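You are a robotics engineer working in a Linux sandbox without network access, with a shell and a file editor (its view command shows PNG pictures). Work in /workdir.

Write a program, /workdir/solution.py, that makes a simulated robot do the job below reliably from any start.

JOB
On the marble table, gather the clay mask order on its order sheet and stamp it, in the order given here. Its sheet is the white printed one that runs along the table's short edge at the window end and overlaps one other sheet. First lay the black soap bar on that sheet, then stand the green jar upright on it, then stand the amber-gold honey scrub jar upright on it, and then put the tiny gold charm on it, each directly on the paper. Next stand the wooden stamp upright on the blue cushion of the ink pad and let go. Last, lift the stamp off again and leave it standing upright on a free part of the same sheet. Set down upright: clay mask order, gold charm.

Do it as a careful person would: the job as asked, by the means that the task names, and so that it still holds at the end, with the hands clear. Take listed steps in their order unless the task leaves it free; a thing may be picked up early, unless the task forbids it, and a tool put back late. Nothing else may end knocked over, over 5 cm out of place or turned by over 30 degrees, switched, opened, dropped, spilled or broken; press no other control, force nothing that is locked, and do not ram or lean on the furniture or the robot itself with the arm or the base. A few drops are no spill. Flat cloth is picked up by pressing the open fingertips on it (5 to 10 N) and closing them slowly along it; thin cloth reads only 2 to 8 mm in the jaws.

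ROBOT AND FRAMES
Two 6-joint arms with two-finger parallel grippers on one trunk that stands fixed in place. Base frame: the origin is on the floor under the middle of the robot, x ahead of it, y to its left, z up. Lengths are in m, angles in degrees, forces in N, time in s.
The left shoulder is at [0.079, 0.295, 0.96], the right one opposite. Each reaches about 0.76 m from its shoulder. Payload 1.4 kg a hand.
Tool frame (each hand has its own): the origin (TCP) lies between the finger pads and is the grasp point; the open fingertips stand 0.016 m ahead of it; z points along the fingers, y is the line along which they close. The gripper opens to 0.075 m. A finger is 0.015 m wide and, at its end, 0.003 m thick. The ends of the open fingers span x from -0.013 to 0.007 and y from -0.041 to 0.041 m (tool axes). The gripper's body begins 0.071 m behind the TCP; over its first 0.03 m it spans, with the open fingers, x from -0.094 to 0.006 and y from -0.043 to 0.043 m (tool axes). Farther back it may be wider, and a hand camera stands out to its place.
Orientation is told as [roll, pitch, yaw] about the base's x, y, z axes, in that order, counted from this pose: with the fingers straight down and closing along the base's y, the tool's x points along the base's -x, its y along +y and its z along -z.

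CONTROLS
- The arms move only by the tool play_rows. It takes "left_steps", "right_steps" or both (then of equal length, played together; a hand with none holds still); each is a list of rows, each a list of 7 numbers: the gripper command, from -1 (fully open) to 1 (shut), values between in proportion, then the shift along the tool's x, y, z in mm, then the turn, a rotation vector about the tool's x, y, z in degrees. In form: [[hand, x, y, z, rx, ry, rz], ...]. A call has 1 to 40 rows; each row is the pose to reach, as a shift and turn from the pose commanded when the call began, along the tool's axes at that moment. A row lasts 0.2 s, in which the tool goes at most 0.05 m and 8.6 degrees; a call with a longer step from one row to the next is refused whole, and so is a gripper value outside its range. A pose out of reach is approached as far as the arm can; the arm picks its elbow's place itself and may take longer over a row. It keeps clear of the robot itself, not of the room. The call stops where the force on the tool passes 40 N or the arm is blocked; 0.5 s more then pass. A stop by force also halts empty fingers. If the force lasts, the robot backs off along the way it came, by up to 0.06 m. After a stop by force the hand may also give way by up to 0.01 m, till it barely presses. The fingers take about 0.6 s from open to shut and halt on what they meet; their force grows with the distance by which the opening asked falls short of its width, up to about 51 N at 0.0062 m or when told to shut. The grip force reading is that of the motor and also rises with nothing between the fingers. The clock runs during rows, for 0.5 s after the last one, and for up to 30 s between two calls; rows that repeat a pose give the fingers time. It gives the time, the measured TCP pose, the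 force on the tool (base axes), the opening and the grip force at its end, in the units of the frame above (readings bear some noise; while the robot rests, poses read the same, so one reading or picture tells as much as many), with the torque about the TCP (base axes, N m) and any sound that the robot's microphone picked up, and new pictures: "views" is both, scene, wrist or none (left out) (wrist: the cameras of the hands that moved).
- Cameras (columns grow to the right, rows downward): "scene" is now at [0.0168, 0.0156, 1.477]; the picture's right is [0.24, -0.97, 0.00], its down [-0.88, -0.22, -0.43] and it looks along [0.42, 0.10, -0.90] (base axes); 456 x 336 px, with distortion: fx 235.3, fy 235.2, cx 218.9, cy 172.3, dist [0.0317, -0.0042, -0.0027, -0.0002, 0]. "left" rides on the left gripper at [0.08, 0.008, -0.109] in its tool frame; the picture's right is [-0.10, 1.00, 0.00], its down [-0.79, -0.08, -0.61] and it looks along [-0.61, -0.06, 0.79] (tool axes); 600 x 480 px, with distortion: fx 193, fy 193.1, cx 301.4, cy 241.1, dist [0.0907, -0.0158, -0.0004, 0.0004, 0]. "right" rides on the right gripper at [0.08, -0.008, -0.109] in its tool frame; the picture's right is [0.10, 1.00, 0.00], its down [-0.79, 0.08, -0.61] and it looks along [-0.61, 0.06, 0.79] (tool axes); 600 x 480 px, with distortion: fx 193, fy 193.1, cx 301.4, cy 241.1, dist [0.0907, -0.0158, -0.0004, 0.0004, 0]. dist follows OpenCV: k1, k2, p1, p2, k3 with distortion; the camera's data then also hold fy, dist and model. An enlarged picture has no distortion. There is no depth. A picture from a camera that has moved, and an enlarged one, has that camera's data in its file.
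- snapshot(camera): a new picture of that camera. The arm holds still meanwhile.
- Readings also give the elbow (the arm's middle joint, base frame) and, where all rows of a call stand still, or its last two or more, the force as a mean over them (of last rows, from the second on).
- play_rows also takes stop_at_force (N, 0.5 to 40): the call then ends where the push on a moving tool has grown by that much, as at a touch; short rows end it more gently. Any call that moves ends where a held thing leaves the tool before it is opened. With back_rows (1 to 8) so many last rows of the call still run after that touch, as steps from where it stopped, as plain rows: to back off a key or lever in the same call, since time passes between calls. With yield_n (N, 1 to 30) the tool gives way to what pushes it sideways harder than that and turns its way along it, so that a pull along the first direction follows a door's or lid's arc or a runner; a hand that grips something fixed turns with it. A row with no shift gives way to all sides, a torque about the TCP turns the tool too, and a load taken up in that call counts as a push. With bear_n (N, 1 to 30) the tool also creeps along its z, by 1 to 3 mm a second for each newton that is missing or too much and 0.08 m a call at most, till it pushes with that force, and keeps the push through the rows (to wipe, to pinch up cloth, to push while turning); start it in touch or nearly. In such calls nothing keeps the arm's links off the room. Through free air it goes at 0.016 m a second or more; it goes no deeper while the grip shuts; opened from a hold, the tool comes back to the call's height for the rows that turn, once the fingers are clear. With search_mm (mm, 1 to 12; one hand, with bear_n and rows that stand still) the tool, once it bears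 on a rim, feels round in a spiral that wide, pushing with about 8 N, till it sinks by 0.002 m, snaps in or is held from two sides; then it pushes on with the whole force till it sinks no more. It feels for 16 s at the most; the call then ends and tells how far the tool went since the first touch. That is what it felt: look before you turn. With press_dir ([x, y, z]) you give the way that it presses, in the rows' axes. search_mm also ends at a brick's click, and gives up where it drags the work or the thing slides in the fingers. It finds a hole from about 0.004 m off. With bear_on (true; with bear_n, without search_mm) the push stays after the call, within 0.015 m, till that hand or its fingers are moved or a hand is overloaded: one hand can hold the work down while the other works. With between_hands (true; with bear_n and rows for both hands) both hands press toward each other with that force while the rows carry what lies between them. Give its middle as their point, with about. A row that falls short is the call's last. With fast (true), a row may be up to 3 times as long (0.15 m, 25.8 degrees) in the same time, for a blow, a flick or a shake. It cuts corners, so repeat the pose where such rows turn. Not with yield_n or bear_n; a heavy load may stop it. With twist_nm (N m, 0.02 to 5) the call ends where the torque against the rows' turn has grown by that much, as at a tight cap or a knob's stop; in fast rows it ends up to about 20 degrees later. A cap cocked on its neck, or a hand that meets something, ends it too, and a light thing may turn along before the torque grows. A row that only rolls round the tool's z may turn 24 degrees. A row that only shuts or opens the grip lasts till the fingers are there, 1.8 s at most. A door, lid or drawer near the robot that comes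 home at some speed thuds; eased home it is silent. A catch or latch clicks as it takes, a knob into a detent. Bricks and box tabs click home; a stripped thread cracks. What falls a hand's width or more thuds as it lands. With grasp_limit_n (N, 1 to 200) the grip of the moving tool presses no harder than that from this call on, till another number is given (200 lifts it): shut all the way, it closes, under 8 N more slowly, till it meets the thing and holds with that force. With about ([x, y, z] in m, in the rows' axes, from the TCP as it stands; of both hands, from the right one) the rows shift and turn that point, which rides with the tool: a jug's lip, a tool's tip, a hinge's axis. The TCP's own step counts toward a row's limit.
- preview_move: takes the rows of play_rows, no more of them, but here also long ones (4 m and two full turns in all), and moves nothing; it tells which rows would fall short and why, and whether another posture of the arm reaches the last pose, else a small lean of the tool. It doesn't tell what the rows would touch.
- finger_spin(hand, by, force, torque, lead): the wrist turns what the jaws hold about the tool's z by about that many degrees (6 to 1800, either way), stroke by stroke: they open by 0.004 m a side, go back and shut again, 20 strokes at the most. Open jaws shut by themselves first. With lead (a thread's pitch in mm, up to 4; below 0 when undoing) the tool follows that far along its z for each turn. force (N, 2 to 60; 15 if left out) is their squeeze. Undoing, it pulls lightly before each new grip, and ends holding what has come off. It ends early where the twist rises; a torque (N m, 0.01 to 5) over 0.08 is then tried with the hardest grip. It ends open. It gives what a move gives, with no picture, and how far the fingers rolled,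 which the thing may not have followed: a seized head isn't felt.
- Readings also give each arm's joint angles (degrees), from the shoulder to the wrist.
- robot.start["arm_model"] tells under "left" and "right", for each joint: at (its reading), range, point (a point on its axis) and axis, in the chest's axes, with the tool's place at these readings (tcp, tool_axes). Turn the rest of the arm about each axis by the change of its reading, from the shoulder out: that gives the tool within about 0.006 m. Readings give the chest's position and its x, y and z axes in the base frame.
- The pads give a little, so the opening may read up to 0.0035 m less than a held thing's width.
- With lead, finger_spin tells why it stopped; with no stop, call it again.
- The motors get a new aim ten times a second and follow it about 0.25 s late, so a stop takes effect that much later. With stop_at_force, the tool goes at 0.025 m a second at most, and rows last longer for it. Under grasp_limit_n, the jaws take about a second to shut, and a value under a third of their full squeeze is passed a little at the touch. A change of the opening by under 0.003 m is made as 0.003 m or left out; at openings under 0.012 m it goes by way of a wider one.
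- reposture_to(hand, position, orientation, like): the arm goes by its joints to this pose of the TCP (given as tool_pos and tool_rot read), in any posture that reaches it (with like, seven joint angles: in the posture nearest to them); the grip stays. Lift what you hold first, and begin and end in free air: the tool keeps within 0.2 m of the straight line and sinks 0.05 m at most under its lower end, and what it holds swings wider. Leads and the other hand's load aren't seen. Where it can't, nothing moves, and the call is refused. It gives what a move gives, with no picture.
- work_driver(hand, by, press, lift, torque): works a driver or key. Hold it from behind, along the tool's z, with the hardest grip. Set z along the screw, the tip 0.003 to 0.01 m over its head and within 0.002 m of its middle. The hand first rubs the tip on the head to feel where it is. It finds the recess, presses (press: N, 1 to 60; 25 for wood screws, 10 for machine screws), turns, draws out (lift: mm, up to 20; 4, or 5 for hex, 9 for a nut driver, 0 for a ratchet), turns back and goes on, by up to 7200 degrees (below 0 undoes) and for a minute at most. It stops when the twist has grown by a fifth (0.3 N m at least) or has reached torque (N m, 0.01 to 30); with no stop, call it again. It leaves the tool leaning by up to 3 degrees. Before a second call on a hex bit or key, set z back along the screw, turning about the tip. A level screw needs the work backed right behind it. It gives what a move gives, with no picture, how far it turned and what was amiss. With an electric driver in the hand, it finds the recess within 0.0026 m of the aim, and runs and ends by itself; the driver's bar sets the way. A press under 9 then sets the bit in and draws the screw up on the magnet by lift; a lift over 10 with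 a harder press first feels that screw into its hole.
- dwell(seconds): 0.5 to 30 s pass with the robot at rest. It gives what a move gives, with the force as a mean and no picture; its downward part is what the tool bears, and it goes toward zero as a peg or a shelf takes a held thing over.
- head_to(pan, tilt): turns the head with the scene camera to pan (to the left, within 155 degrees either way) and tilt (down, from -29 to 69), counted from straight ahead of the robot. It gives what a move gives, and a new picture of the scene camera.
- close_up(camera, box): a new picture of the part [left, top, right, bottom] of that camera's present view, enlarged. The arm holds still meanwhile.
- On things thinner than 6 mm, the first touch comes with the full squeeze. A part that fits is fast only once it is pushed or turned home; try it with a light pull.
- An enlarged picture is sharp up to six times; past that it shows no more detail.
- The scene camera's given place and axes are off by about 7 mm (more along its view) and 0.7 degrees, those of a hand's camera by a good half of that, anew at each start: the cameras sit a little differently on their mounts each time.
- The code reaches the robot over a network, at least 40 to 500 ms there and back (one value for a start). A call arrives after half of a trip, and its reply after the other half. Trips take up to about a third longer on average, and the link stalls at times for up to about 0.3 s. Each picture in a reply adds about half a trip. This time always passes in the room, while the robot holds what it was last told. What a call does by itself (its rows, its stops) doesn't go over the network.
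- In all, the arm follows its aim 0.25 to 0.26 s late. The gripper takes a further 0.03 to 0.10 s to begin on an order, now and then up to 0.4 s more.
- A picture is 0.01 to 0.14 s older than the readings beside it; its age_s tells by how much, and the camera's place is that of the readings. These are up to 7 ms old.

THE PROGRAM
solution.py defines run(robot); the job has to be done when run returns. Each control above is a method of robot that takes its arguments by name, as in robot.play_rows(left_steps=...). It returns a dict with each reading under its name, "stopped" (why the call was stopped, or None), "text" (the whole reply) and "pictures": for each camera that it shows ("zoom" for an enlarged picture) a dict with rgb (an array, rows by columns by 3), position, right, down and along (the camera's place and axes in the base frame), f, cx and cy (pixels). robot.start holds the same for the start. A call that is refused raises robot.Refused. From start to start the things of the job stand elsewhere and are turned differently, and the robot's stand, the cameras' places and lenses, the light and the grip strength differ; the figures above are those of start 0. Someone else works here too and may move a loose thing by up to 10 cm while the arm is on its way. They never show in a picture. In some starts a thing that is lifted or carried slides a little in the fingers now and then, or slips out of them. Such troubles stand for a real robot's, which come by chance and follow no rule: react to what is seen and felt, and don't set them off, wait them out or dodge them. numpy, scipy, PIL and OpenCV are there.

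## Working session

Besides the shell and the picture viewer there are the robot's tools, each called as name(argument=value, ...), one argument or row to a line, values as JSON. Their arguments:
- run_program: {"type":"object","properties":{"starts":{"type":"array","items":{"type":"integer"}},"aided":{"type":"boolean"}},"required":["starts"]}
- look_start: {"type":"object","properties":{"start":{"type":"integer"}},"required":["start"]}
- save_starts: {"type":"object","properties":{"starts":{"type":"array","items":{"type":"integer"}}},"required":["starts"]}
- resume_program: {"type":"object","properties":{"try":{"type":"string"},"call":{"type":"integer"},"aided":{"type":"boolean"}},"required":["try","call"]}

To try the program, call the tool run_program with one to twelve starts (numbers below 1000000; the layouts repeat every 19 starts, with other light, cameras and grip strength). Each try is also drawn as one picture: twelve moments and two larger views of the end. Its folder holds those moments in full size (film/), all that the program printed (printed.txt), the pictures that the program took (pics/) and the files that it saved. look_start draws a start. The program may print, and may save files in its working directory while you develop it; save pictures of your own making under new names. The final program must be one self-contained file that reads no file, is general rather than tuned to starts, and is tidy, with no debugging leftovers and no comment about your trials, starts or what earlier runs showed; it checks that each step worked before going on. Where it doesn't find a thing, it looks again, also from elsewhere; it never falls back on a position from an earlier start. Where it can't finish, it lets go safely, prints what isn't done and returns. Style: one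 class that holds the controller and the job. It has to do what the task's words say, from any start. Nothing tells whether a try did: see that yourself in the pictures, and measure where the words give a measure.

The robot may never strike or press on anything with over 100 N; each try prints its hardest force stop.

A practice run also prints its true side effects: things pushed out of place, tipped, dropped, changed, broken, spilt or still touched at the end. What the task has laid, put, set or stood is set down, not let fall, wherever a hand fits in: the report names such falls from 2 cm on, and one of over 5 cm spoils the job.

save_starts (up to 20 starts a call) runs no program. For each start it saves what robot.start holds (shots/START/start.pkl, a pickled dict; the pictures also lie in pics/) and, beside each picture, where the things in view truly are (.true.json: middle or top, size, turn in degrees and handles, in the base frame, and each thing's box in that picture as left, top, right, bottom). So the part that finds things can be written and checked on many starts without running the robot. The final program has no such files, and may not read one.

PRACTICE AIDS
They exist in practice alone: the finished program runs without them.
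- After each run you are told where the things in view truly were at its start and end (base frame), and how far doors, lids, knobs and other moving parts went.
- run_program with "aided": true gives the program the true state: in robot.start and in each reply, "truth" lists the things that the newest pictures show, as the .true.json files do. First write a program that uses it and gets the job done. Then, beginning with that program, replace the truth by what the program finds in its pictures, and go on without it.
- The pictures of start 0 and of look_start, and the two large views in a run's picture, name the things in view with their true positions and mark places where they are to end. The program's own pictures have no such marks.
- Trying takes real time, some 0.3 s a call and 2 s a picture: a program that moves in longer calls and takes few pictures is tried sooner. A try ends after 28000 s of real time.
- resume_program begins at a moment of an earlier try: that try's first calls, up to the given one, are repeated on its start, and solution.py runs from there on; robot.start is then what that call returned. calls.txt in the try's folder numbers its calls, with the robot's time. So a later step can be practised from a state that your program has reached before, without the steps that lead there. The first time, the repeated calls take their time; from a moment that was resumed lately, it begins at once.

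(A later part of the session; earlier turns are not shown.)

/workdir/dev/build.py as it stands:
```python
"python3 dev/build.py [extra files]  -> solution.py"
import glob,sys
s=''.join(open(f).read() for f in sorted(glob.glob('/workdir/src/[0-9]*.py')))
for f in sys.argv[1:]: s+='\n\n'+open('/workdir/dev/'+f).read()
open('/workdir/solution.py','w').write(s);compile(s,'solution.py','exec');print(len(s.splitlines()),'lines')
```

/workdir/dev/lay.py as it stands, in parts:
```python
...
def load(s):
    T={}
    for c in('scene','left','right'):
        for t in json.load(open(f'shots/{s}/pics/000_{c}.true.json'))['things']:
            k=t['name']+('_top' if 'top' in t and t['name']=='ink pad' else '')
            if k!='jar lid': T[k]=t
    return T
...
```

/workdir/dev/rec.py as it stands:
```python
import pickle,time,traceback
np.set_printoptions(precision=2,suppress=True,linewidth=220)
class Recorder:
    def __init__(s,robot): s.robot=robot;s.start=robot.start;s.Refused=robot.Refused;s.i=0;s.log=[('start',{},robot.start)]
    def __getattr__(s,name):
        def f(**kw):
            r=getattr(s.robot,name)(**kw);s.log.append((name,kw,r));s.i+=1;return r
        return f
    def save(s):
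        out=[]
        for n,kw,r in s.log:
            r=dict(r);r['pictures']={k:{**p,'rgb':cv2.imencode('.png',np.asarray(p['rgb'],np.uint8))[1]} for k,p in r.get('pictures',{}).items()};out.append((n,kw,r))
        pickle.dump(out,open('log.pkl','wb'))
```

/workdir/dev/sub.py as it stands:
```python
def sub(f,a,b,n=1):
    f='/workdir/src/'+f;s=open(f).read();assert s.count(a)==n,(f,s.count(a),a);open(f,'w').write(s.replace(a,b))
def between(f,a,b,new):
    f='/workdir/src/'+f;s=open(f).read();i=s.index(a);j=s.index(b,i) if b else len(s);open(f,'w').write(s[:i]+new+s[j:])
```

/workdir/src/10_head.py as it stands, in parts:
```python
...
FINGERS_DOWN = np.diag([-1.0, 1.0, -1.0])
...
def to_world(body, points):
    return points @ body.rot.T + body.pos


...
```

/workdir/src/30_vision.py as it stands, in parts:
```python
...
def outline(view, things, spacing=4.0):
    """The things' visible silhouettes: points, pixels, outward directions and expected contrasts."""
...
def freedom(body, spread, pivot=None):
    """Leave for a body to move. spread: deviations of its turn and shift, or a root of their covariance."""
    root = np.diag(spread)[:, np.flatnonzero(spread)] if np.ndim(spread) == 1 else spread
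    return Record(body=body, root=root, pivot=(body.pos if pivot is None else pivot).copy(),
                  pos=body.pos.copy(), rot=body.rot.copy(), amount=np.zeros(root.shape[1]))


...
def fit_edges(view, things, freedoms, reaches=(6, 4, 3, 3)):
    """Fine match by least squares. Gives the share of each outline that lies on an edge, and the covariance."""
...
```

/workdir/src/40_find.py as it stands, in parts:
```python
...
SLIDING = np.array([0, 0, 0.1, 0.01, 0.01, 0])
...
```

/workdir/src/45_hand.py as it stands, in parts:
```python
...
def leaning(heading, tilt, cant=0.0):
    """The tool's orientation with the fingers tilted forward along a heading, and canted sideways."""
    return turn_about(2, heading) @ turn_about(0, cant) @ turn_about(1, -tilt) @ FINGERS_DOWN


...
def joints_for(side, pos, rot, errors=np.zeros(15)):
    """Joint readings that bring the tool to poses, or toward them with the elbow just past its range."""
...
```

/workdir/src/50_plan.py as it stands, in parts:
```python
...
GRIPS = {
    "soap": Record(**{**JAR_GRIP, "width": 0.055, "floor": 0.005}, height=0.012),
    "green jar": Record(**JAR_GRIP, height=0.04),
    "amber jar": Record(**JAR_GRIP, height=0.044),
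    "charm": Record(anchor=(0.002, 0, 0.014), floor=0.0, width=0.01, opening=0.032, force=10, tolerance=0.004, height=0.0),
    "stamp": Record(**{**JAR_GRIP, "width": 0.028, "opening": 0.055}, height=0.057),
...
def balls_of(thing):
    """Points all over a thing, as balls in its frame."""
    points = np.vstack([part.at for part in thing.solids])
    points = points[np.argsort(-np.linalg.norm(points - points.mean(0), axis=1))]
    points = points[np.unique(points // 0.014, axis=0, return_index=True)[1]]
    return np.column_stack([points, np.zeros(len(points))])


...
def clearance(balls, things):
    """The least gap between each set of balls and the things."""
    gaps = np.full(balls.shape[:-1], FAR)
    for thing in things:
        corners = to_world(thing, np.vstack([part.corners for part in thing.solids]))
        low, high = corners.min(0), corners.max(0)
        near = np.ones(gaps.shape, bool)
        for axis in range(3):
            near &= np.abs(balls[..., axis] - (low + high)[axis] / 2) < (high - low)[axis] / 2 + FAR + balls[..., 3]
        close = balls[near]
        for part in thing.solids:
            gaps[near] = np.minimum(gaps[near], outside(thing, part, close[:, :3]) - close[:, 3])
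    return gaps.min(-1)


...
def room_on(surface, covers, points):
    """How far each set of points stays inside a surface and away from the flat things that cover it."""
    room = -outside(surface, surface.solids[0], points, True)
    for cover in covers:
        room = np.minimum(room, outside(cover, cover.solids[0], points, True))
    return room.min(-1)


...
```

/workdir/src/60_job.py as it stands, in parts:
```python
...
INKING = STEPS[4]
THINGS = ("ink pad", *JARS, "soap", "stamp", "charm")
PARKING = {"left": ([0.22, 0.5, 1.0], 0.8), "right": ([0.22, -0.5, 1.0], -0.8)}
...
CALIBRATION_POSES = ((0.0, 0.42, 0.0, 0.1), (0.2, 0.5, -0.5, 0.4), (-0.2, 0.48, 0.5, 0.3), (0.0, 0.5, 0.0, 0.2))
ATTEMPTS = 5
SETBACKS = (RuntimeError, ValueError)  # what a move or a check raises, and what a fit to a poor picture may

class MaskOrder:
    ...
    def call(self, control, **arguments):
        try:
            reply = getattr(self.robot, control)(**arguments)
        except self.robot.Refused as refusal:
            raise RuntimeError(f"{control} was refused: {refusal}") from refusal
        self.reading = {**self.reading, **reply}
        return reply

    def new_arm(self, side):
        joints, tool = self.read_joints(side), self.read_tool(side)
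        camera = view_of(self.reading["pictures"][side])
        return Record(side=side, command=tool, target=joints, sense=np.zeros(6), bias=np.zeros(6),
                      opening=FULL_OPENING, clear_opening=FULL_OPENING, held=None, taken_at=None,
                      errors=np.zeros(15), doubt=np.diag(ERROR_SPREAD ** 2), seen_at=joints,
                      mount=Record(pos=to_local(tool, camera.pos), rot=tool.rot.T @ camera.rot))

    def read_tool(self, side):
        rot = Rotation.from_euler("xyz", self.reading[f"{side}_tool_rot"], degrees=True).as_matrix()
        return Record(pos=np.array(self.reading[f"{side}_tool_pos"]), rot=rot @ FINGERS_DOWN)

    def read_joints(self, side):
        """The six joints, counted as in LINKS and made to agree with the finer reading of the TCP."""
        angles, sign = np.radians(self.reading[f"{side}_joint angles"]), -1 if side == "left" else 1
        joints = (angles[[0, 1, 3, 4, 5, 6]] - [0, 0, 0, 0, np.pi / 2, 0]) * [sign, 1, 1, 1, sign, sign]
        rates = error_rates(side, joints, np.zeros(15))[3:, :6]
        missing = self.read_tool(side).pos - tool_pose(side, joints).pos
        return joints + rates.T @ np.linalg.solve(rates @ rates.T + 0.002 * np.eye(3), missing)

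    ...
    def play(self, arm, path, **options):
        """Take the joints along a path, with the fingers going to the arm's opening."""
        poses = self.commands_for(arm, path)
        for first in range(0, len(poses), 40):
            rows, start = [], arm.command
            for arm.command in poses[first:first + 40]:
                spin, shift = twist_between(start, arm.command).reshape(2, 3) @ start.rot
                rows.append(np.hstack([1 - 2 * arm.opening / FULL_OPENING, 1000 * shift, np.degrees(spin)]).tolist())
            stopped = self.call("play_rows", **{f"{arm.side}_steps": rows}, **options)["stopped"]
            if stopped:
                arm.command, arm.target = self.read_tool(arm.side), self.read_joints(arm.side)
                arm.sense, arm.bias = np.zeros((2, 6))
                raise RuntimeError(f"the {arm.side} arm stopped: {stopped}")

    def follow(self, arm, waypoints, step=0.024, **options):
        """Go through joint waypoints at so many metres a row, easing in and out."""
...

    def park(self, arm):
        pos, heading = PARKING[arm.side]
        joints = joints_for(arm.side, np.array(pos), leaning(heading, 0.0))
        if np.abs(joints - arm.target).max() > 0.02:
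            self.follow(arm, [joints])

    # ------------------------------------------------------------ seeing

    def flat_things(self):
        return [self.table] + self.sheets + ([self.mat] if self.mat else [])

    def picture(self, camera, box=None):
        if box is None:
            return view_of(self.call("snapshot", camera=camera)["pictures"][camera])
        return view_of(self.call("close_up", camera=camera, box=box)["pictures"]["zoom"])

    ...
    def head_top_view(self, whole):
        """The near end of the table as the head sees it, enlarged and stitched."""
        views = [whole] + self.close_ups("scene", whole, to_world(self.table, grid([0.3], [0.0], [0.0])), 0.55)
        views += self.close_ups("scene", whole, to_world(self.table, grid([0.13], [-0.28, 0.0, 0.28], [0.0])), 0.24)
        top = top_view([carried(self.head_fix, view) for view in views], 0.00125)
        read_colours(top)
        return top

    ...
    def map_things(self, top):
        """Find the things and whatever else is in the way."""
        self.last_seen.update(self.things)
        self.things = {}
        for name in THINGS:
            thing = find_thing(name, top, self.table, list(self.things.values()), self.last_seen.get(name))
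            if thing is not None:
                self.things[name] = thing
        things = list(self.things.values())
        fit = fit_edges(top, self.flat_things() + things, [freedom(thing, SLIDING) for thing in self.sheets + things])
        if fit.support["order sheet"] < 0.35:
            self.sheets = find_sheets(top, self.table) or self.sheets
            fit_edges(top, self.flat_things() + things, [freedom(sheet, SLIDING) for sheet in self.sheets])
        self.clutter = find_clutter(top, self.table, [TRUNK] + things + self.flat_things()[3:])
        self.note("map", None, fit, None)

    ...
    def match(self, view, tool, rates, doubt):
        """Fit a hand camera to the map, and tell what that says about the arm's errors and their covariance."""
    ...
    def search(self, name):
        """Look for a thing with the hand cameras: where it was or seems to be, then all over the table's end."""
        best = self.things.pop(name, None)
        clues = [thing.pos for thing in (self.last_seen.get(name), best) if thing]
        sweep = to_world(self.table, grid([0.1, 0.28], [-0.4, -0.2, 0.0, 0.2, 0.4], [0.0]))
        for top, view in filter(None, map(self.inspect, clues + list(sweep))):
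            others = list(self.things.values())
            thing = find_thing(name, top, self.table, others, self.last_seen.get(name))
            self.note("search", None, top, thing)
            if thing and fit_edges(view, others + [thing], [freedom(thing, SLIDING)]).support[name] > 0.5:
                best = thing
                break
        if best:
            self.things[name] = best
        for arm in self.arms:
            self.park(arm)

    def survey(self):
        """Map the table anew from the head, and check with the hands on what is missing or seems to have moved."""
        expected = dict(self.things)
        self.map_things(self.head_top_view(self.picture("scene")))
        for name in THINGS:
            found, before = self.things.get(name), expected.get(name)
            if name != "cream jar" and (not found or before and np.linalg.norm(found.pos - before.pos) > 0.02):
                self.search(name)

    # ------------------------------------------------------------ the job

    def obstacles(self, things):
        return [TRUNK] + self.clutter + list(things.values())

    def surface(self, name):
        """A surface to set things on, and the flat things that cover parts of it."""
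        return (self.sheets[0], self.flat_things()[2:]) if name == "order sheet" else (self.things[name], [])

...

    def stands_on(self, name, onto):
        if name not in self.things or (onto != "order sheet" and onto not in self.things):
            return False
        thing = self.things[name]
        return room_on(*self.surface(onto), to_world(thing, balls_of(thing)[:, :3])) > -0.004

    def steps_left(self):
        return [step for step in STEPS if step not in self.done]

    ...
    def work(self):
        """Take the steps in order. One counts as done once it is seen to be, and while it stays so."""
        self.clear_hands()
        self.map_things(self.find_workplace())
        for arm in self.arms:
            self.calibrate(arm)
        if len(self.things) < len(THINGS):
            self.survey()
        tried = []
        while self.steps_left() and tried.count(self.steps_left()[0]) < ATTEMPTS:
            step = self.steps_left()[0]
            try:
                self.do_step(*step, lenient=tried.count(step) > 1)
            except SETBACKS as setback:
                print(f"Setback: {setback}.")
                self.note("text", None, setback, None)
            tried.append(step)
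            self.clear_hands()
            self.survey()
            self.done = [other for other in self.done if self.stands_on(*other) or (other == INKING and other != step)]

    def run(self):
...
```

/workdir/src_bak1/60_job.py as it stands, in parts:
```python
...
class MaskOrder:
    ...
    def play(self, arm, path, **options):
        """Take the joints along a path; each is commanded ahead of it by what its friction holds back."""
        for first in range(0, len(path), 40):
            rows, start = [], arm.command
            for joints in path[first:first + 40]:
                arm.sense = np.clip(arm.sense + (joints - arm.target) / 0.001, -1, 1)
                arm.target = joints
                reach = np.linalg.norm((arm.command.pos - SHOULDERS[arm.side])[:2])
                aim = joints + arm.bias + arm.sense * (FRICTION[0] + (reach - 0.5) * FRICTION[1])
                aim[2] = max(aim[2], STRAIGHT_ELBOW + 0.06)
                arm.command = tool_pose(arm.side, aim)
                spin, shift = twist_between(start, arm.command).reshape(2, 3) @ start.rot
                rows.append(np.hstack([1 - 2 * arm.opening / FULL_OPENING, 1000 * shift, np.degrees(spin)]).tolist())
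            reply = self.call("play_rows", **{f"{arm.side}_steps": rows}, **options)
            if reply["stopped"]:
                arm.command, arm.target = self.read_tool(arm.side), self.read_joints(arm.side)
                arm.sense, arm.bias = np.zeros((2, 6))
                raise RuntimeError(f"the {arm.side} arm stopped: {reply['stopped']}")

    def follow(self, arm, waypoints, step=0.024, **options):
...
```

View /tmp/a.png

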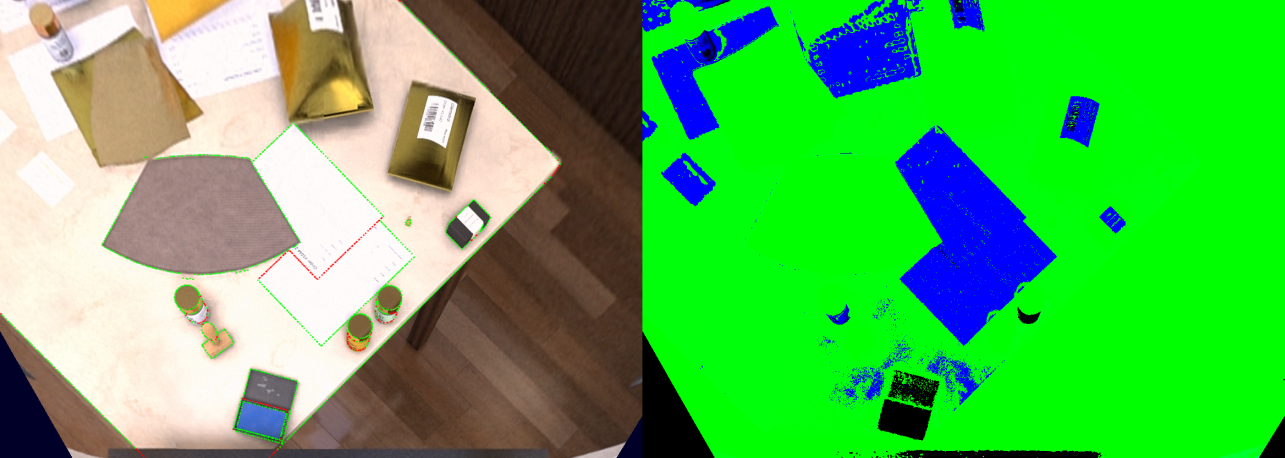

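```bash
cd /workdir; grep -h MAP runs/0{18,39,40}*/notes.txt | grep -o "[a-z]* \?[a-z]*([^)]*)" | awk '{n=$1; sub(/\(.*/,"",n); s=$NF; sub(/\)/,"",s); c[n" "s]++} END{for(k in c) print k, c[k]}' | sort | awk '{if($1!=p)printf "\n%s:",$1; printf " %s×%s",$2,$3; p=$1}'; echo; python3 - <<'EOF'
import pickle,glob,re,collections
C=collections.Counter()
for f in glob.glob('/workdir/runs/0[0-4]*/log.pkl'):
    if f.split('/')[3][:3] not in('014','018','039','040'): continue
    for n,kw,r in pickle.load(open(f,'rb')):
        if n=='play_rows':
            for l in r['text'].split('\n'):
                if not re.match(r'(clock|left_|right_|chest|head pan)',l): C[(f.split('/')[3],re.sub(r'[\d.]+','#',l)[:230])]+=1
for k,v in sorted(C.items()): print(v,k)
EOF
```

```text
amber: 0.5×1 0.7×44 0.8×141 0.9×10
charm: 0.0×1 1.0×195
cream: 0.9×133 1.0×63
green: 0.8×81 0.9×114 1.0×1
ink: 0.5×1 0.6×15 0.7×31 0.8×107 0.9×40 1.0×2
soap: 0.9×6 1.0×190
stamp: 0.3×1 0.8×12 0.9×153 1.0×30
61 ('014_start20', "left joints allow a turn about the tool's z of: [#, -#]")
37 ('014_start20', "right joints allow a turn about the tool's z of: [#, -#]")
57 ('014_start22', "left joints allow a turn about the tool's z of: [#, -#]")
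34 ('014_start22', "right joints allow a turn about the tool's z of: [#, -#]")
47 ('014_start23', "left joints allow a turn about the tool's z of: [#, -#]")
48 ('014_start23', "right joints allow a turn about the tool's z of: [#, -#]")
58 ('014_start25', "left joints allow a turn about the tool's z of: [#, -#]")
32 ('014_start25', "right joints allow a turn about the tool's z of: [#, -#]")
57 ('014_start27', "left joints allow a turn about the tool's z of: [#, -#]")
34 ('014_start27', "right joints allow a turn about the tool's z of: [#, -#]")
7 ('014_start28', "left joints allow a turn about the tool's z of: [#, -#]")
27 ('014_start28', "right joints allow a turn about the tool's z of: [#, -#]")
47 ('014_start29', "left joints allow a turn about the tool's z of: [#, -#]")
46 ('014_start29', "right joints allow a turn about the tool's z of: [#, -#]")
45 ('014_start30', "left joints allow a turn about the tool's z of: [#, -#]")
50 ('014_start30', "right joints allow a turn about the tool's z of: [#, -#]")
74 ('018_start28', "left joints allow a turn about the tool's z of: [#, -#]")
42 ('018_start28', "right joints allow a turn about the tool's z of: [#, -#]")
77 ('018_start30', "left joints allow a turn about the tool's z of: [#, -#]")
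40 ('018_start30', "right joints allow a turn about the tool's z of: [#, -#]")
76 ('018_start31', "left joints allow a turn about the tool's z of: [#, -#]")
43 ('018_start31', "right joints allow a turn about the tool's z of: [#, -#]")
66 ('018_start32', "left joints allow a turn about the tool's z of: [#, -#]")
22 ('018_start32', "right joints allow a turn about the tool's z of: [#, -#]")
14 ('018_start33', "left joints allow a turn about the tool's z of: [#, -#]")
31 ('018_start33', "right joints allow a turn about the tool's z of: [#, -#]")
77 ('018_start34', "left joints allow a turn about the tool's z of: [#, -#]")
42 ('018_start34', "right joints allow a turn about the tool's z of: [#, -#]")
74 ('018_start35', "left joints allow a turn about the tool's z of: [#, -#]")
44 ('018_start35', "right joints allow a turn about the tool's z of: [#, -#]")
99 ('018_start36', "left joints allow a turn about the tool's z of: [#, -#]")
24 ('018_start36', "right joints allow a turn about the tool's z of: [#, -#]")
80 ('039_start38', "left joints allow a turn about the tool's z of: [#, -#]")
50 ('039_start38', "right joints allow a turn about the tool's z of: [#, -#]")
77 ('039_start39', "left joints allow a turn about the tool's z of: [#, -#]")
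48 ('039_start39', "right joints allow a turn about the tool's z of: [#, -#]")
75 ('039_start40', "left joints allow a turn about the tool's z of: [#, -#]")
44 ('039_start40', "right joints allow a turn about the tool's z of: [#, -#]")
73 ('039_start41', "left joints allow a turn about the tool's z of: [#, -#]")
50 ('039_start41', "right joints allow a turn about the tool's z of: [#, -#]")
24 ('039_start42', "left joints allow a turn about the tool's z of: [#, -#]")
95 ('039_start42', "right joints allow a turn about the tool's z of: [#, -#]")
68 ('039_start43', "left joints allow a turn about the tool's z of: [#, -#]")
84 ('039_start43', "right joints allow a turn about the tool's z of: [#, -#]")
1 ('039_start43', 'stopped in row # (right hand): the held thing left the tool; the commanded pose is now the measured one')
79 ('039_start44', "left joints allow a turn about the tool's z of: [#, -#]")
45 ('039_start44', "right joints allow a turn about the tool's z of: [#, -#]")
77 ('039_start45', "left joints allow a turn about the tool's z of: [#, -#]")
43 ('039_start45', "right joints allow a turn about the tool's z of: [#, -#]")
75 ('040_start46', "left joints allow a turn about the tool's z of: [#, -#]")
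45 ('040_start46', "right joints allow a turn about the tool's z of: [#, -#]")
74 ('040_start47', "left joints allow a turn about the tool's z of: [#, -#]")
44 ('040_start47', "right joints allow a turn about the tool's z of: [#, -#]")
58 ('040_start48', "left joints allow a turn about the tool's z of: [#, -#]")
62 ('040_start48', "right joints allow a turn about the tool's z of: [#, -#]")
76 ('040_start49', "left joints allow a turn about the tool's z of: [#, -#]")
46 ('040_start49', "right joints allow a turn about the tool's z of: [#, -#]")
75 ('040_start50', "left joints allow a turn about the tool's z of: [#, -#]")
45 ('040_start50', "right joints allow a turn about the tool's z of: [#, -#]")
75 ('040_start51', "left joints allow a turn about the tool's z of: [#, -#]")
44 ('040_start51', "right joints allow a turn about the tool's z of: [#, -#]")
1 ('040_start52', "left joints allow a turn about the tool's z of: [#, -#]")
1 ('040_start52', "right joints allow a turn about the tool's z of: [#, -#]")
75 ('040_start53', "left joints allow a turn about the tool's z of: [#, -#]")
54 ('040_start53', "right joints allow a turn about the tool's z of: [#, -#]")
73 ('040_start54', "left joints allow a turn about the tool's z of: [#, -#]")
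44 ('040_start54', "right joints allow a turn about the tool's z of: [#, -#]")
76 ('040_start55', "left joints allow a turn about the tool's z of: [#, -#]")
43 ('040_start55', "right joints allow a turn about the tool's z of: [#, -#]")
13 ('040_start56', 'left hand out of reach, approached as far as the arm can: row # (row #: joint # at its end (# is at the shoulder); short by # m and # degrees)')
4 ('040_start56', "left hand out of reach, approached as far as the arm can: row # (row #: the arm can't take that pose from this posture; short by # m and # degrees)")
10 ('040_start56', 'left hand out of reach, approached as far as the arm can: row # (row #: the arm is stretched; short by # m and # degrees)')
5 ('040_start56', "left joints allow a turn about the tool's z of: [#, #]")
142 ('040_start56', "left joints allow a turn about the tool's z of: [#, -#]")
43 ('040_start56', "right joints allow a turn about the tool's z of: [#, -#]")
73 ('040_start57', "left joints allow a turn about the tool's z of: [#, -#]")
44 ('040_start57', "right joints allow a turn about the tool's z of: [#, -#]")
```

```bash
cd /workdir; cat > /tmp/e5.py <<'EOF'
import sys; sys.path.insert(0,'/workdir/dev')
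from sub import *
F='60_job.py'
sub(F,'''        return Record(side=side, command=tool, target=joints,''','''        return Record(side=side, command=tool, command_known=False, target=joints,''')
sub(F,'''            stopped = self.call("play_rows", **{f"{arm.side}_steps": rows}, **options)["stopped"]
            if stopped:
                arm.command, arm.target = self.read_tool(arm.side), self.read_joints(arm.side)
                arm.sense, arm.bias = np.zeros((2, 6))
                raise RuntimeError(f"the {arm.side} arm stopped: {stopped}")
''','''            reply = self.call("play_rows", **{f"{arm.side}_steps": rows}, **options)
            if reply["stopped"] or "short by" in reply["text"]:
                arm.command, arm.target = self.read_tool(arm.side), self.read_joints(arm.side)
                arm.command_known, arm.sense, arm.bias = False, np.zeros(6), np.zeros(6)
                raise RuntimeError(f"the {arm.side} arm didn't get there: {reply['stopped'] or 'out of reach'}")
''')
sub(F,'''    def park(self, arm):
        pos, heading = PARKING[arm.side]
        joints = joints_for(arm.side, np.array(pos), leaning(heading, 0.0))
        if np.abs(joints - arm.target).max() > 0.02:
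            self.follow(arm, [joints])
''','''    def park(self, arm):
        """Go out of the head's view. Rows count from the commanded pose, so one in doubt is set outright here."""
        pos, heading = PARKING[arm.side]
        joints = joints_for(arm.side, np.array(pos), leaning(heading, 0.0))
        if np.abs(joints - arm.target).max() > 0.02:
            self.follow(arm, [joints])
        if not arm.command_known:
            orientation = Rotation.from_matrix(arm.command.rot @ FINGERS_DOWN).as_euler("xyz", degrees=True)
            self.call("reposture_to", hand=arm.side, position=arm.command.pos.tolist(), orientation=orientation.tolist(),
                      like=list(self.reading[f"{arm.side}_joint angles"]))
            arm.command_known = True
''')
sub(F,'''        if fit.support["order sheet"] < 0.35:
''','''        for thing in things:
            thing.support = fit.support[thing.name]
        if fit.support["order sheet"] < 0.35:
''')
sub(F,'''            if thing and fit_edges(view, others + [thing], [freedom(thing, SLIDING)]).support[name] > 0.5:
                best = thing
                break
''','''            if thing:
                thing.support = fit_edges(view, others + [thing], [freedom(thing, SLIDING)]).support[name]
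                if thing.support > 0.5:
                    best = thing
                    break
''')
between(F,'    def survey(self','    # ------------------------------------------------------------ the job','''    def survey(self):
        """Map the table anew from the head, and check with the hands on what is missing, unclear or seems moved."""
        expected = dict(self.things)
        self.map_things(self.head_top_view(self.picture("scene")))
        for name in ("ink pad", *GRIPS):
            found, before = self.things.get(name), expected.get(name)
            if not found or found.support < 0.45 or (before and np.linalg.norm(found.pos - before.pos) > 0.02):
                self.search(name)

''')
between(F,'    def stands_on(self','    def steps_left','''    def stands_on(self, name, onto):
        """Whether a thing was last seen on a surface, with the outline that it has when upright."""
        if name not in self.things or (onto != "order sheet" and onto not in self.things):
            return False
        thing = self.things[name]
        return thing.support > 0.45 and room_on(*self.surface(onto), to_world(thing, balls_of(thing)[:, :3])) > -0.004

''')
sub(F,'''        if len(self.things) < len(THINGS):
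            self.survey()
''','''        self.survey()
''')
EOF
python3 /tmp/e5.py; python3 dev/build.py rec.py dbg.py; grep -n "charm([^)]* 0.0)" runs/0{18,39,40}*/notes.txt | cut -c1-250;  ls runs/014_start28
```

```text
1470 lines
runs/018_start30/notes.txt:68:[183] MAP ink p(517,305 1.11 0.6) green(629,39 1.21 0.9) amber(713,112 1.09 0.8) cream(824,315 1.11 0.9) soap(625,-52 1.22 1.0) stamp(605,109 1.17 1.0) charm(655,127 1.16 0.0) sheet 1.0
calls.txt
film
film.png
log.pkl
notes.txt
pics
printed.txt
solution.py
```

```bash
cd /workdir; cat > /tmp/e6.py <<'EOF'
import sys; sys.path.insert(0,'/workdir/dev')
from sub import *
F='60_job.py'
between(F,'    def stands_on(self','    def steps_left','''    def stands_on(self, name, onto):
        if name not in self.things or (onto != "order sheet" and onto not in self.things):
            return False
        thing = self.things[name]
        return room_on(*self.surface(onto), to_world(thing, balls_of(thing)[:, :3])) > -0.004

    def review(self, latest):
        """Strike out the steps whose things aren't where they belong; the latest must also show its upright outline."""
        self.done = [step for step in self.done if step == INKING or self.stands_on(*step)]
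        if latest in self.done and not (self.stands_on(*latest) and self.things[latest[0]].support > CLEAR_OUTLINE):
            self.done.remove(latest)

''')
sub(F,'''            self.done = [other for other in self.done if self.stands_on(*other) or (other == INKING and other != step)]
''','''            self.review(step)
''')
sub(F,'found.support < 0.45','found.support < CLEAR_OUTLINE')
sub(F,'thing.support > 0.5','thing.support > CLEAR_OUTLINE')
sub(F,'''ATTEMPTS = 5
''','''CLEAR_OUTLINE = 0.48  # the share of a thing's outline that lies on edges of the picture if it stands as mapped
ATTEMPTS = 5
''')
EOF
python3 /tmp/e6.py; python3 dev/build.py rec.py dbg.py
```

```text
1476 lines
```

run_program(
  starts=[52,56,109,130,159,138],
  aided=true,
)

```text
start 52: the program ran to its end; ended at 404 s after 203 calls; force stops 0; side effects: none; picture: runs/044_start52/film.png
truly, at the start (base frame, m): soap bar middle [0.69, -0.313, 0.772], turned 134.0 degrees; clay mask order sheet middle [0.599, -0.014, 0.76], its own corners [[0.571, 0.165, 0.76], [0.42, 0.02, 0.76], [0.626, -0.194, 0.76], [0.777, -0.048, 0.76]], 100% lying open; clay mask jar middle [0.495, -0.127, 0.784], turned -135.0 degrees; scrub jar middle [0.431, -0.064, 0.786], turned -135.0 degrees; rubber stamp middle [0.416, 0.25, 0.798], turned 125.0 degrees; ink pad top [0.244, 0.153, 0.774], turned -105.0 degrees; ink pad middle [0.279, 0.144, 0.768], turned -105.0 degrees; jar lid middle [0.431, -0.064, 0.809], turned -135.0 degrees; jar lid middle [0.495, -0.127, 0.805], turned -135.0 degrees; jar lid middle [0.491, 0.301, 0.807], turned -120.0 degrees; cream jar middle [0.491, 0.301, 0.785], turned -120.0 degrees
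truly, at the end (base frame, m): soap bar middle [0.625, -0.11, 0.772], turned 149.0 degrees; clay mask order sheet middle [0.598, -0.014, 0.76], its own corners [[0.571, 0.166, 0.76], [0.419, 0.021, 0.76], [0.625, -0.194, 0.76], [0.777, -0.049, 0.76]], 100% lying open; clay mask jar middle [0.568, -0.049, 0.785], turned -113.0 degrees; scrub jar middle [0.56, 0.077, 0.787], turned -119.0 degrees; small gold charm middle [0.505, -0.021, 0.77], turned 107.0 degrees; rubber stamp middle [0.492, 0.032, 0.799], turned 49.0 degrees; ink pad top [0.244, 0.153, 0.774], turned -105.0 degrees; jar lid middle [0.491, 0.301, 0.807], turned -120.0 degrees; cream jar middle [0.491, 0.301, 0.785], turned -120.0 degrees; ink pad middle [0.279, 0.144, 0.768], turned -105.0 degrees

start 56: the program ran to its end; ended at 344 s after 194 calls; force stops 0; side effects: none; picture: runs/044_start56/film.png
truly, at the start (base frame, m): soap bar middle [0.528, -0.204, 0.772], turned -104.0 degrees; clay mask order sheet middle [0.663, 0.016, 0.76], its own corners [[0.771, 0.163, 0.76], [0.561, 0.167, 0.76], [0.555, -0.13, 0.76], [0.765, -0.134, 0.76]], 100% lying open; clay mask jar middle [0.51, 0.01, 0.784], turned 180.0 degrees; scrub jar middle [0.51, 0.1, 0.786], turned 180.0 degrees; small gold charm middle [0.546, -0.103, 0.769], turned -133.0 degrees; rubber stamp middle [0.661, 0.315, 0.798], turned 21.0 degrees; ink pad top [0.5, 0.292, 0.774], turned -89.0 degrees; jar lid middle [0.51, 0.1, 0.809], turned -180.0 degrees; jar lid middle [0.51, 0.01, 0.805], turned 180.0 degrees; ink pad middle [0.536, 0.293, 0.768], turned -89.0 degrees
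truly, at the end (base frame, m): soap bar middle [0.61, -0.057, 0.772], turned -115.0 degrees; clay mask order sheet middle [0.662, 0.016, 0.76], its own corners [[0.771, 0.162, 0.76], [0.561, 0.168, 0.76], [0.553, -0.129, 0.76], [0.763, -0.135, 0.76]], 100% lying open; clay mask jar middle [0.691, 0.113, 0.785], turned 131.0 degrees; scrub jar middle [0.627, 0.043, 0.787], turned -176.0 degrees; small gold charm middle [0.582, 0.037, 0.77], turned -150.0 degrees; rubber stamp middle [0.597, 0.113, 0.799], turned 92.0 degrees; ink pad top [0.5, 0.292, 0.774], turned -89.0 degrees; ink pad middle [0.536, 0.293, 0.768], turned -89.0 degrees

start 109: the program ran to its end; ended at 423 s after 221 calls; force stops 0; side effects: none; picture: runs/044_start109/film.png
truly, at the start (base frame, m): soap bar middle [0.69, -0.312, 0.772], turned 134.0 degrees; clay mask order sheet middle [0.599, -0.014, 0.76], its own corners [[0.571, 0.165, 0.76], [0.42, 0.02, 0.76], [0.626, -0.194, 0.76], [0.777, -0.048, 0.76]], 100% lying open; clay mask jar middle [0.495, -0.127, 0.784], turned -135.0 degrees; scrub jar middle [0.431, -0.064, 0.786], turned -135.0 degrees; rubber stamp middle [0.416, 0.25, 0.798], turned 125.0 degrees; ink pad top [0.244, 0.153, 0.774], turned -105.0 degrees; ink pad middle [0.279, 0.144, 0.768], turned -105.0 degrees; jar lid middle [0.431, -0.064, 0.809], turned -135.0 degrees; jar lid middle [0.491, 0.301, 0.807], turned -120.0 degrees; cream jar middle [0.491, 0.301, 0.785], turned -120.0 degrees; jar lid middle [0.495, -0.127, 0.805], turned -135.0 degrees
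truly, at the end (base frame, m): soap bar middle [0.628, -0.101, 0.772], turned 148.0 degrees; clay mask order sheet middle [0.598, -0.013, 0.76], its own corners [[0.573, 0.167, 0.76], [0.42, 0.023, 0.76], [0.624, -0.193, 0.76], [0.777, -0.049, 0.76]], 100% lying open; clay mask jar middle [0.549, -0.031, 0.785], turned -138.0 degrees; scrub jar middle [0.575, 0.088, 0.787], turned -124.0 degrees; small gold charm middle [0.516, 0.072, 0.77], turned 114.0 degrees; rubber stamp middle [0.498, 0.021, 0.799], turned 66.0 degrees; ink pad top [0.244, 0.153, 0.774], turned -105.0 degrees; jar lid middle [0.491, 0.301, 0.807], turned -120.0 degrees; cream jar middle [0.491, 0.301, 0.785], turned -120.0 degrees; ink pad middle [0.279, 0.144, 0.768], turned -105.0 degrees
Setback: the fingers don't get round the soap.

start 130: the program ran to its end; ended at 350 s after 192 calls; force stops 0; side effects: none; picture: runs/044_start130/film.png
truly, at the start (base frame, m): soap bar middle [0.66, -0.23, 0.772], turned -27.0 degrees; clay mask order sheet middle [0.599, 0.056, 0.76], its own corners [[0.571, 0.236, 0.76], [0.42, 0.09, 0.76], [0.626, -0.123, 0.76], [0.777, 0.022, 0.76]], 100% lying open; clay mask jar middle [0.495, -0.057, 0.784], turned -135.0 degrees; scrub jar middle [0.431, 0.007, 0.786], turned -135.0 degrees; rubber stamp middle [0.438, 0.148, 0.798], turned -132.0 degrees; ink pad top [0.343, 0.278, 0.774], turned -177.0 degrees; jar lid middle [0.431, 0.007, 0.809], turned -135.0 degrees; ink pad middle [0.345, 0.242, 0.768], turned -177.0 degrees; jar lid middle [0.495, -0.057, 0.805], turned -135.0 degrees; jar lid middle [0.491, 0.371, 0.807], turned -120.0 degrees; cream jar middle [0.491, 0.371, 0.785], turned -120.0 degrees
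truly, at the end (base frame, m): soap bar middle [0.615, -0.031, 0.772], turned 38.0 degrees; clay mask order sheet middle [0.597, 0.062, 0.76], its own corners [[0.574, 0.242, 0.76], [0.419, 0.1, 0.76], [0.621, -0.118, 0.76], [0.775, 0.024, 0.76]], 100% lying open; clay mask jar middle [0.567, 0.027, 0.785], turned -122.0 degrees; scrub jar middle [0.571, 0.165, 0.787], turned -122.0 degrees; small gold charm middle [0.5, 0.068, 0.77], turned 46.0 degrees; rubber stamp middle [0.514, 0.107, 0.799], turned 164.0 degrees; ink pad top [0.345, 0.278, 0.774], turned -177.0 degrees; jar lid middle [0.491, 0.371, 0.807], turned -120.0 degrees; ink pad middle [0.347, 0.242, 0.768], turned -177.0 degrees; cream jar middle [0.491, 0.371, 0.785], turned -120.0 degrees

start 159: the program ran to its end; ended at 389 s after 214 calls; force stops 0; side effects: none; picture: runs/044_start159/film.png
truly, at the start (base frame, m): soap bar middle [0.506, -0.24, 0.772], turned -39.0 degrees; clay mask order sheet middle [0.663, 0.016, 0.76], its own corners [[0.771, 0.163, 0.76], [0.561, 0.167, 0.76], [0.555, -0.13, 0.76], [0.765, -0.134, 0.76]], 100% lying open; clay mask jar middle [0.51, 0.01, 0.784], turned 180.0 degrees; scrub jar middle [0.51, 0.1, 0.786], turned 180.0 degrees; small gold charm middle [0.514, -0.124, 0.769], turned 69.0 degrees; rubber stamp middle [0.663, 0.288, 0.798], turned -142.0 degrees; ink pad top [0.519, 0.244, 0.774], turned -10.0 degrees; jar lid middle [0.51, 0.1, 0.809], turned 180.0 degrees; jar lid middle [0.51, 0.01, 0.805], turned 180.0 degrees; ink pad middle [0.525, 0.28, 0.768], turned -10.0 degrees
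truly, at the end (base frame, m): soap bar middle [0.615, -0.053, 0.772], turned 72.0 degrees; clay mask order sheet middle [0.662, 0.016, 0.76], its own corners [[0.769, 0.163, 0.76], [0.559, 0.166, 0.76], [0.555, -0.131, 0.76], [0.765, -0.134, 0.76]], 100% lying open; clay mask jar middle [0.615, 0.042, 0.785], turned 170.0 degrees; scrub jar middle [0.701, 0.111, 0.787], turned -165.0 degrees; small gold charm middle [0.596, 0.086, 0.77], turned 65.0 degrees; rubber stamp middle [0.621, 0.124, 0.799], turned 174.0 degrees; ink pad top [0.523, 0.244, 0.774], turned -10.0 degrees
Setback: the right arm didn't get there: stopped in row 5 (right hand): the held thing left the tool; the commanded pose is now the measured one.

start 138: the program ran to its end; ended at 347 s after 192 calls; force stops 0; side effects: none; picture: runs/044_start138/film.png
truly, at the start (base frame, m): soap bar middle [0.66, -0.247, 0.772], turned -30.0 degrees; clay mask order sheet middle [0.563, 0.021, 0.76], its own corners [[0.536, 0.201, 0.76], [0.385, 0.055, 0.76], [0.591, -0.159, 0.76], [0.742, -0.013, 0.76]], 100% lying open; clay mask jar middle [0.46, -0.092, 0.784], turned -135.0 degrees; scrub jar middle [0.396, -0.028, 0.786], turned -135.0 degrees; small gold charm middle [0.539, -0.173, 0.769], turned 177.0 degrees; rubber stamp middle [0.469, 0.21, 0.798], turned -58.0 degrees; ink pad top [0.286, 0.047, 0.774], turned -45.0 degrees; ink pad middle [0.312, 0.073, 0.768], turned -45.0 degrees; jar lid middle [0.396, -0.028, 0.809], turned -135.0 degrees; jar lid middle [0.46, -0.092, 0.805], turned -135.0 degrees; jar lid middle [0.456, 0.336, 0.807], turned -120.0 degrees; cream jar middle [0.456, 0.336, 0.785], turned -120.0 degrees; bath salts order sheet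 middle [0.715, 0.09, 0.76], its own corners [[0.68, -0.089, 0.76], [0.894, 0.117, 0.76], [0.749, 0.268, 0.76], [0.535, 0.062, 0.76]], 100% lying open
truly, at the end (base frame, m): soap bar middle [0.593, -0.075, 0.772], turned -30.0 degrees; clay mask order sheet middle [0.561, 0.016, 0.76], its own corners [[0.528, 0.195, 0.76], [0.381, 0.045, 0.76], [0.593, -0.163, 0.76], [0.74, -0.013, 0.76]], 100% lying open; clay mask jar middle [0.523, -0.011, 0.785], turned -123.0 degrees; scrub jar middle [0.521, 0.109, 0.787], turned -116.0 degrees; small gold charm middle [0.463, 0.087, 0.77], turned -175.0 degrees; rubber stamp middle [0.463, 0.036, 0.799], turned -41.0 degrees; ink pad top [0.286, 0.047, 0.774], turned -45.0 degrees; jar lid middle [0.456, 0.336, 0.807], turned -120.0 degrees; cream jar middle [0.456, 0.336, 0.785], turned -120.0 degrees
```

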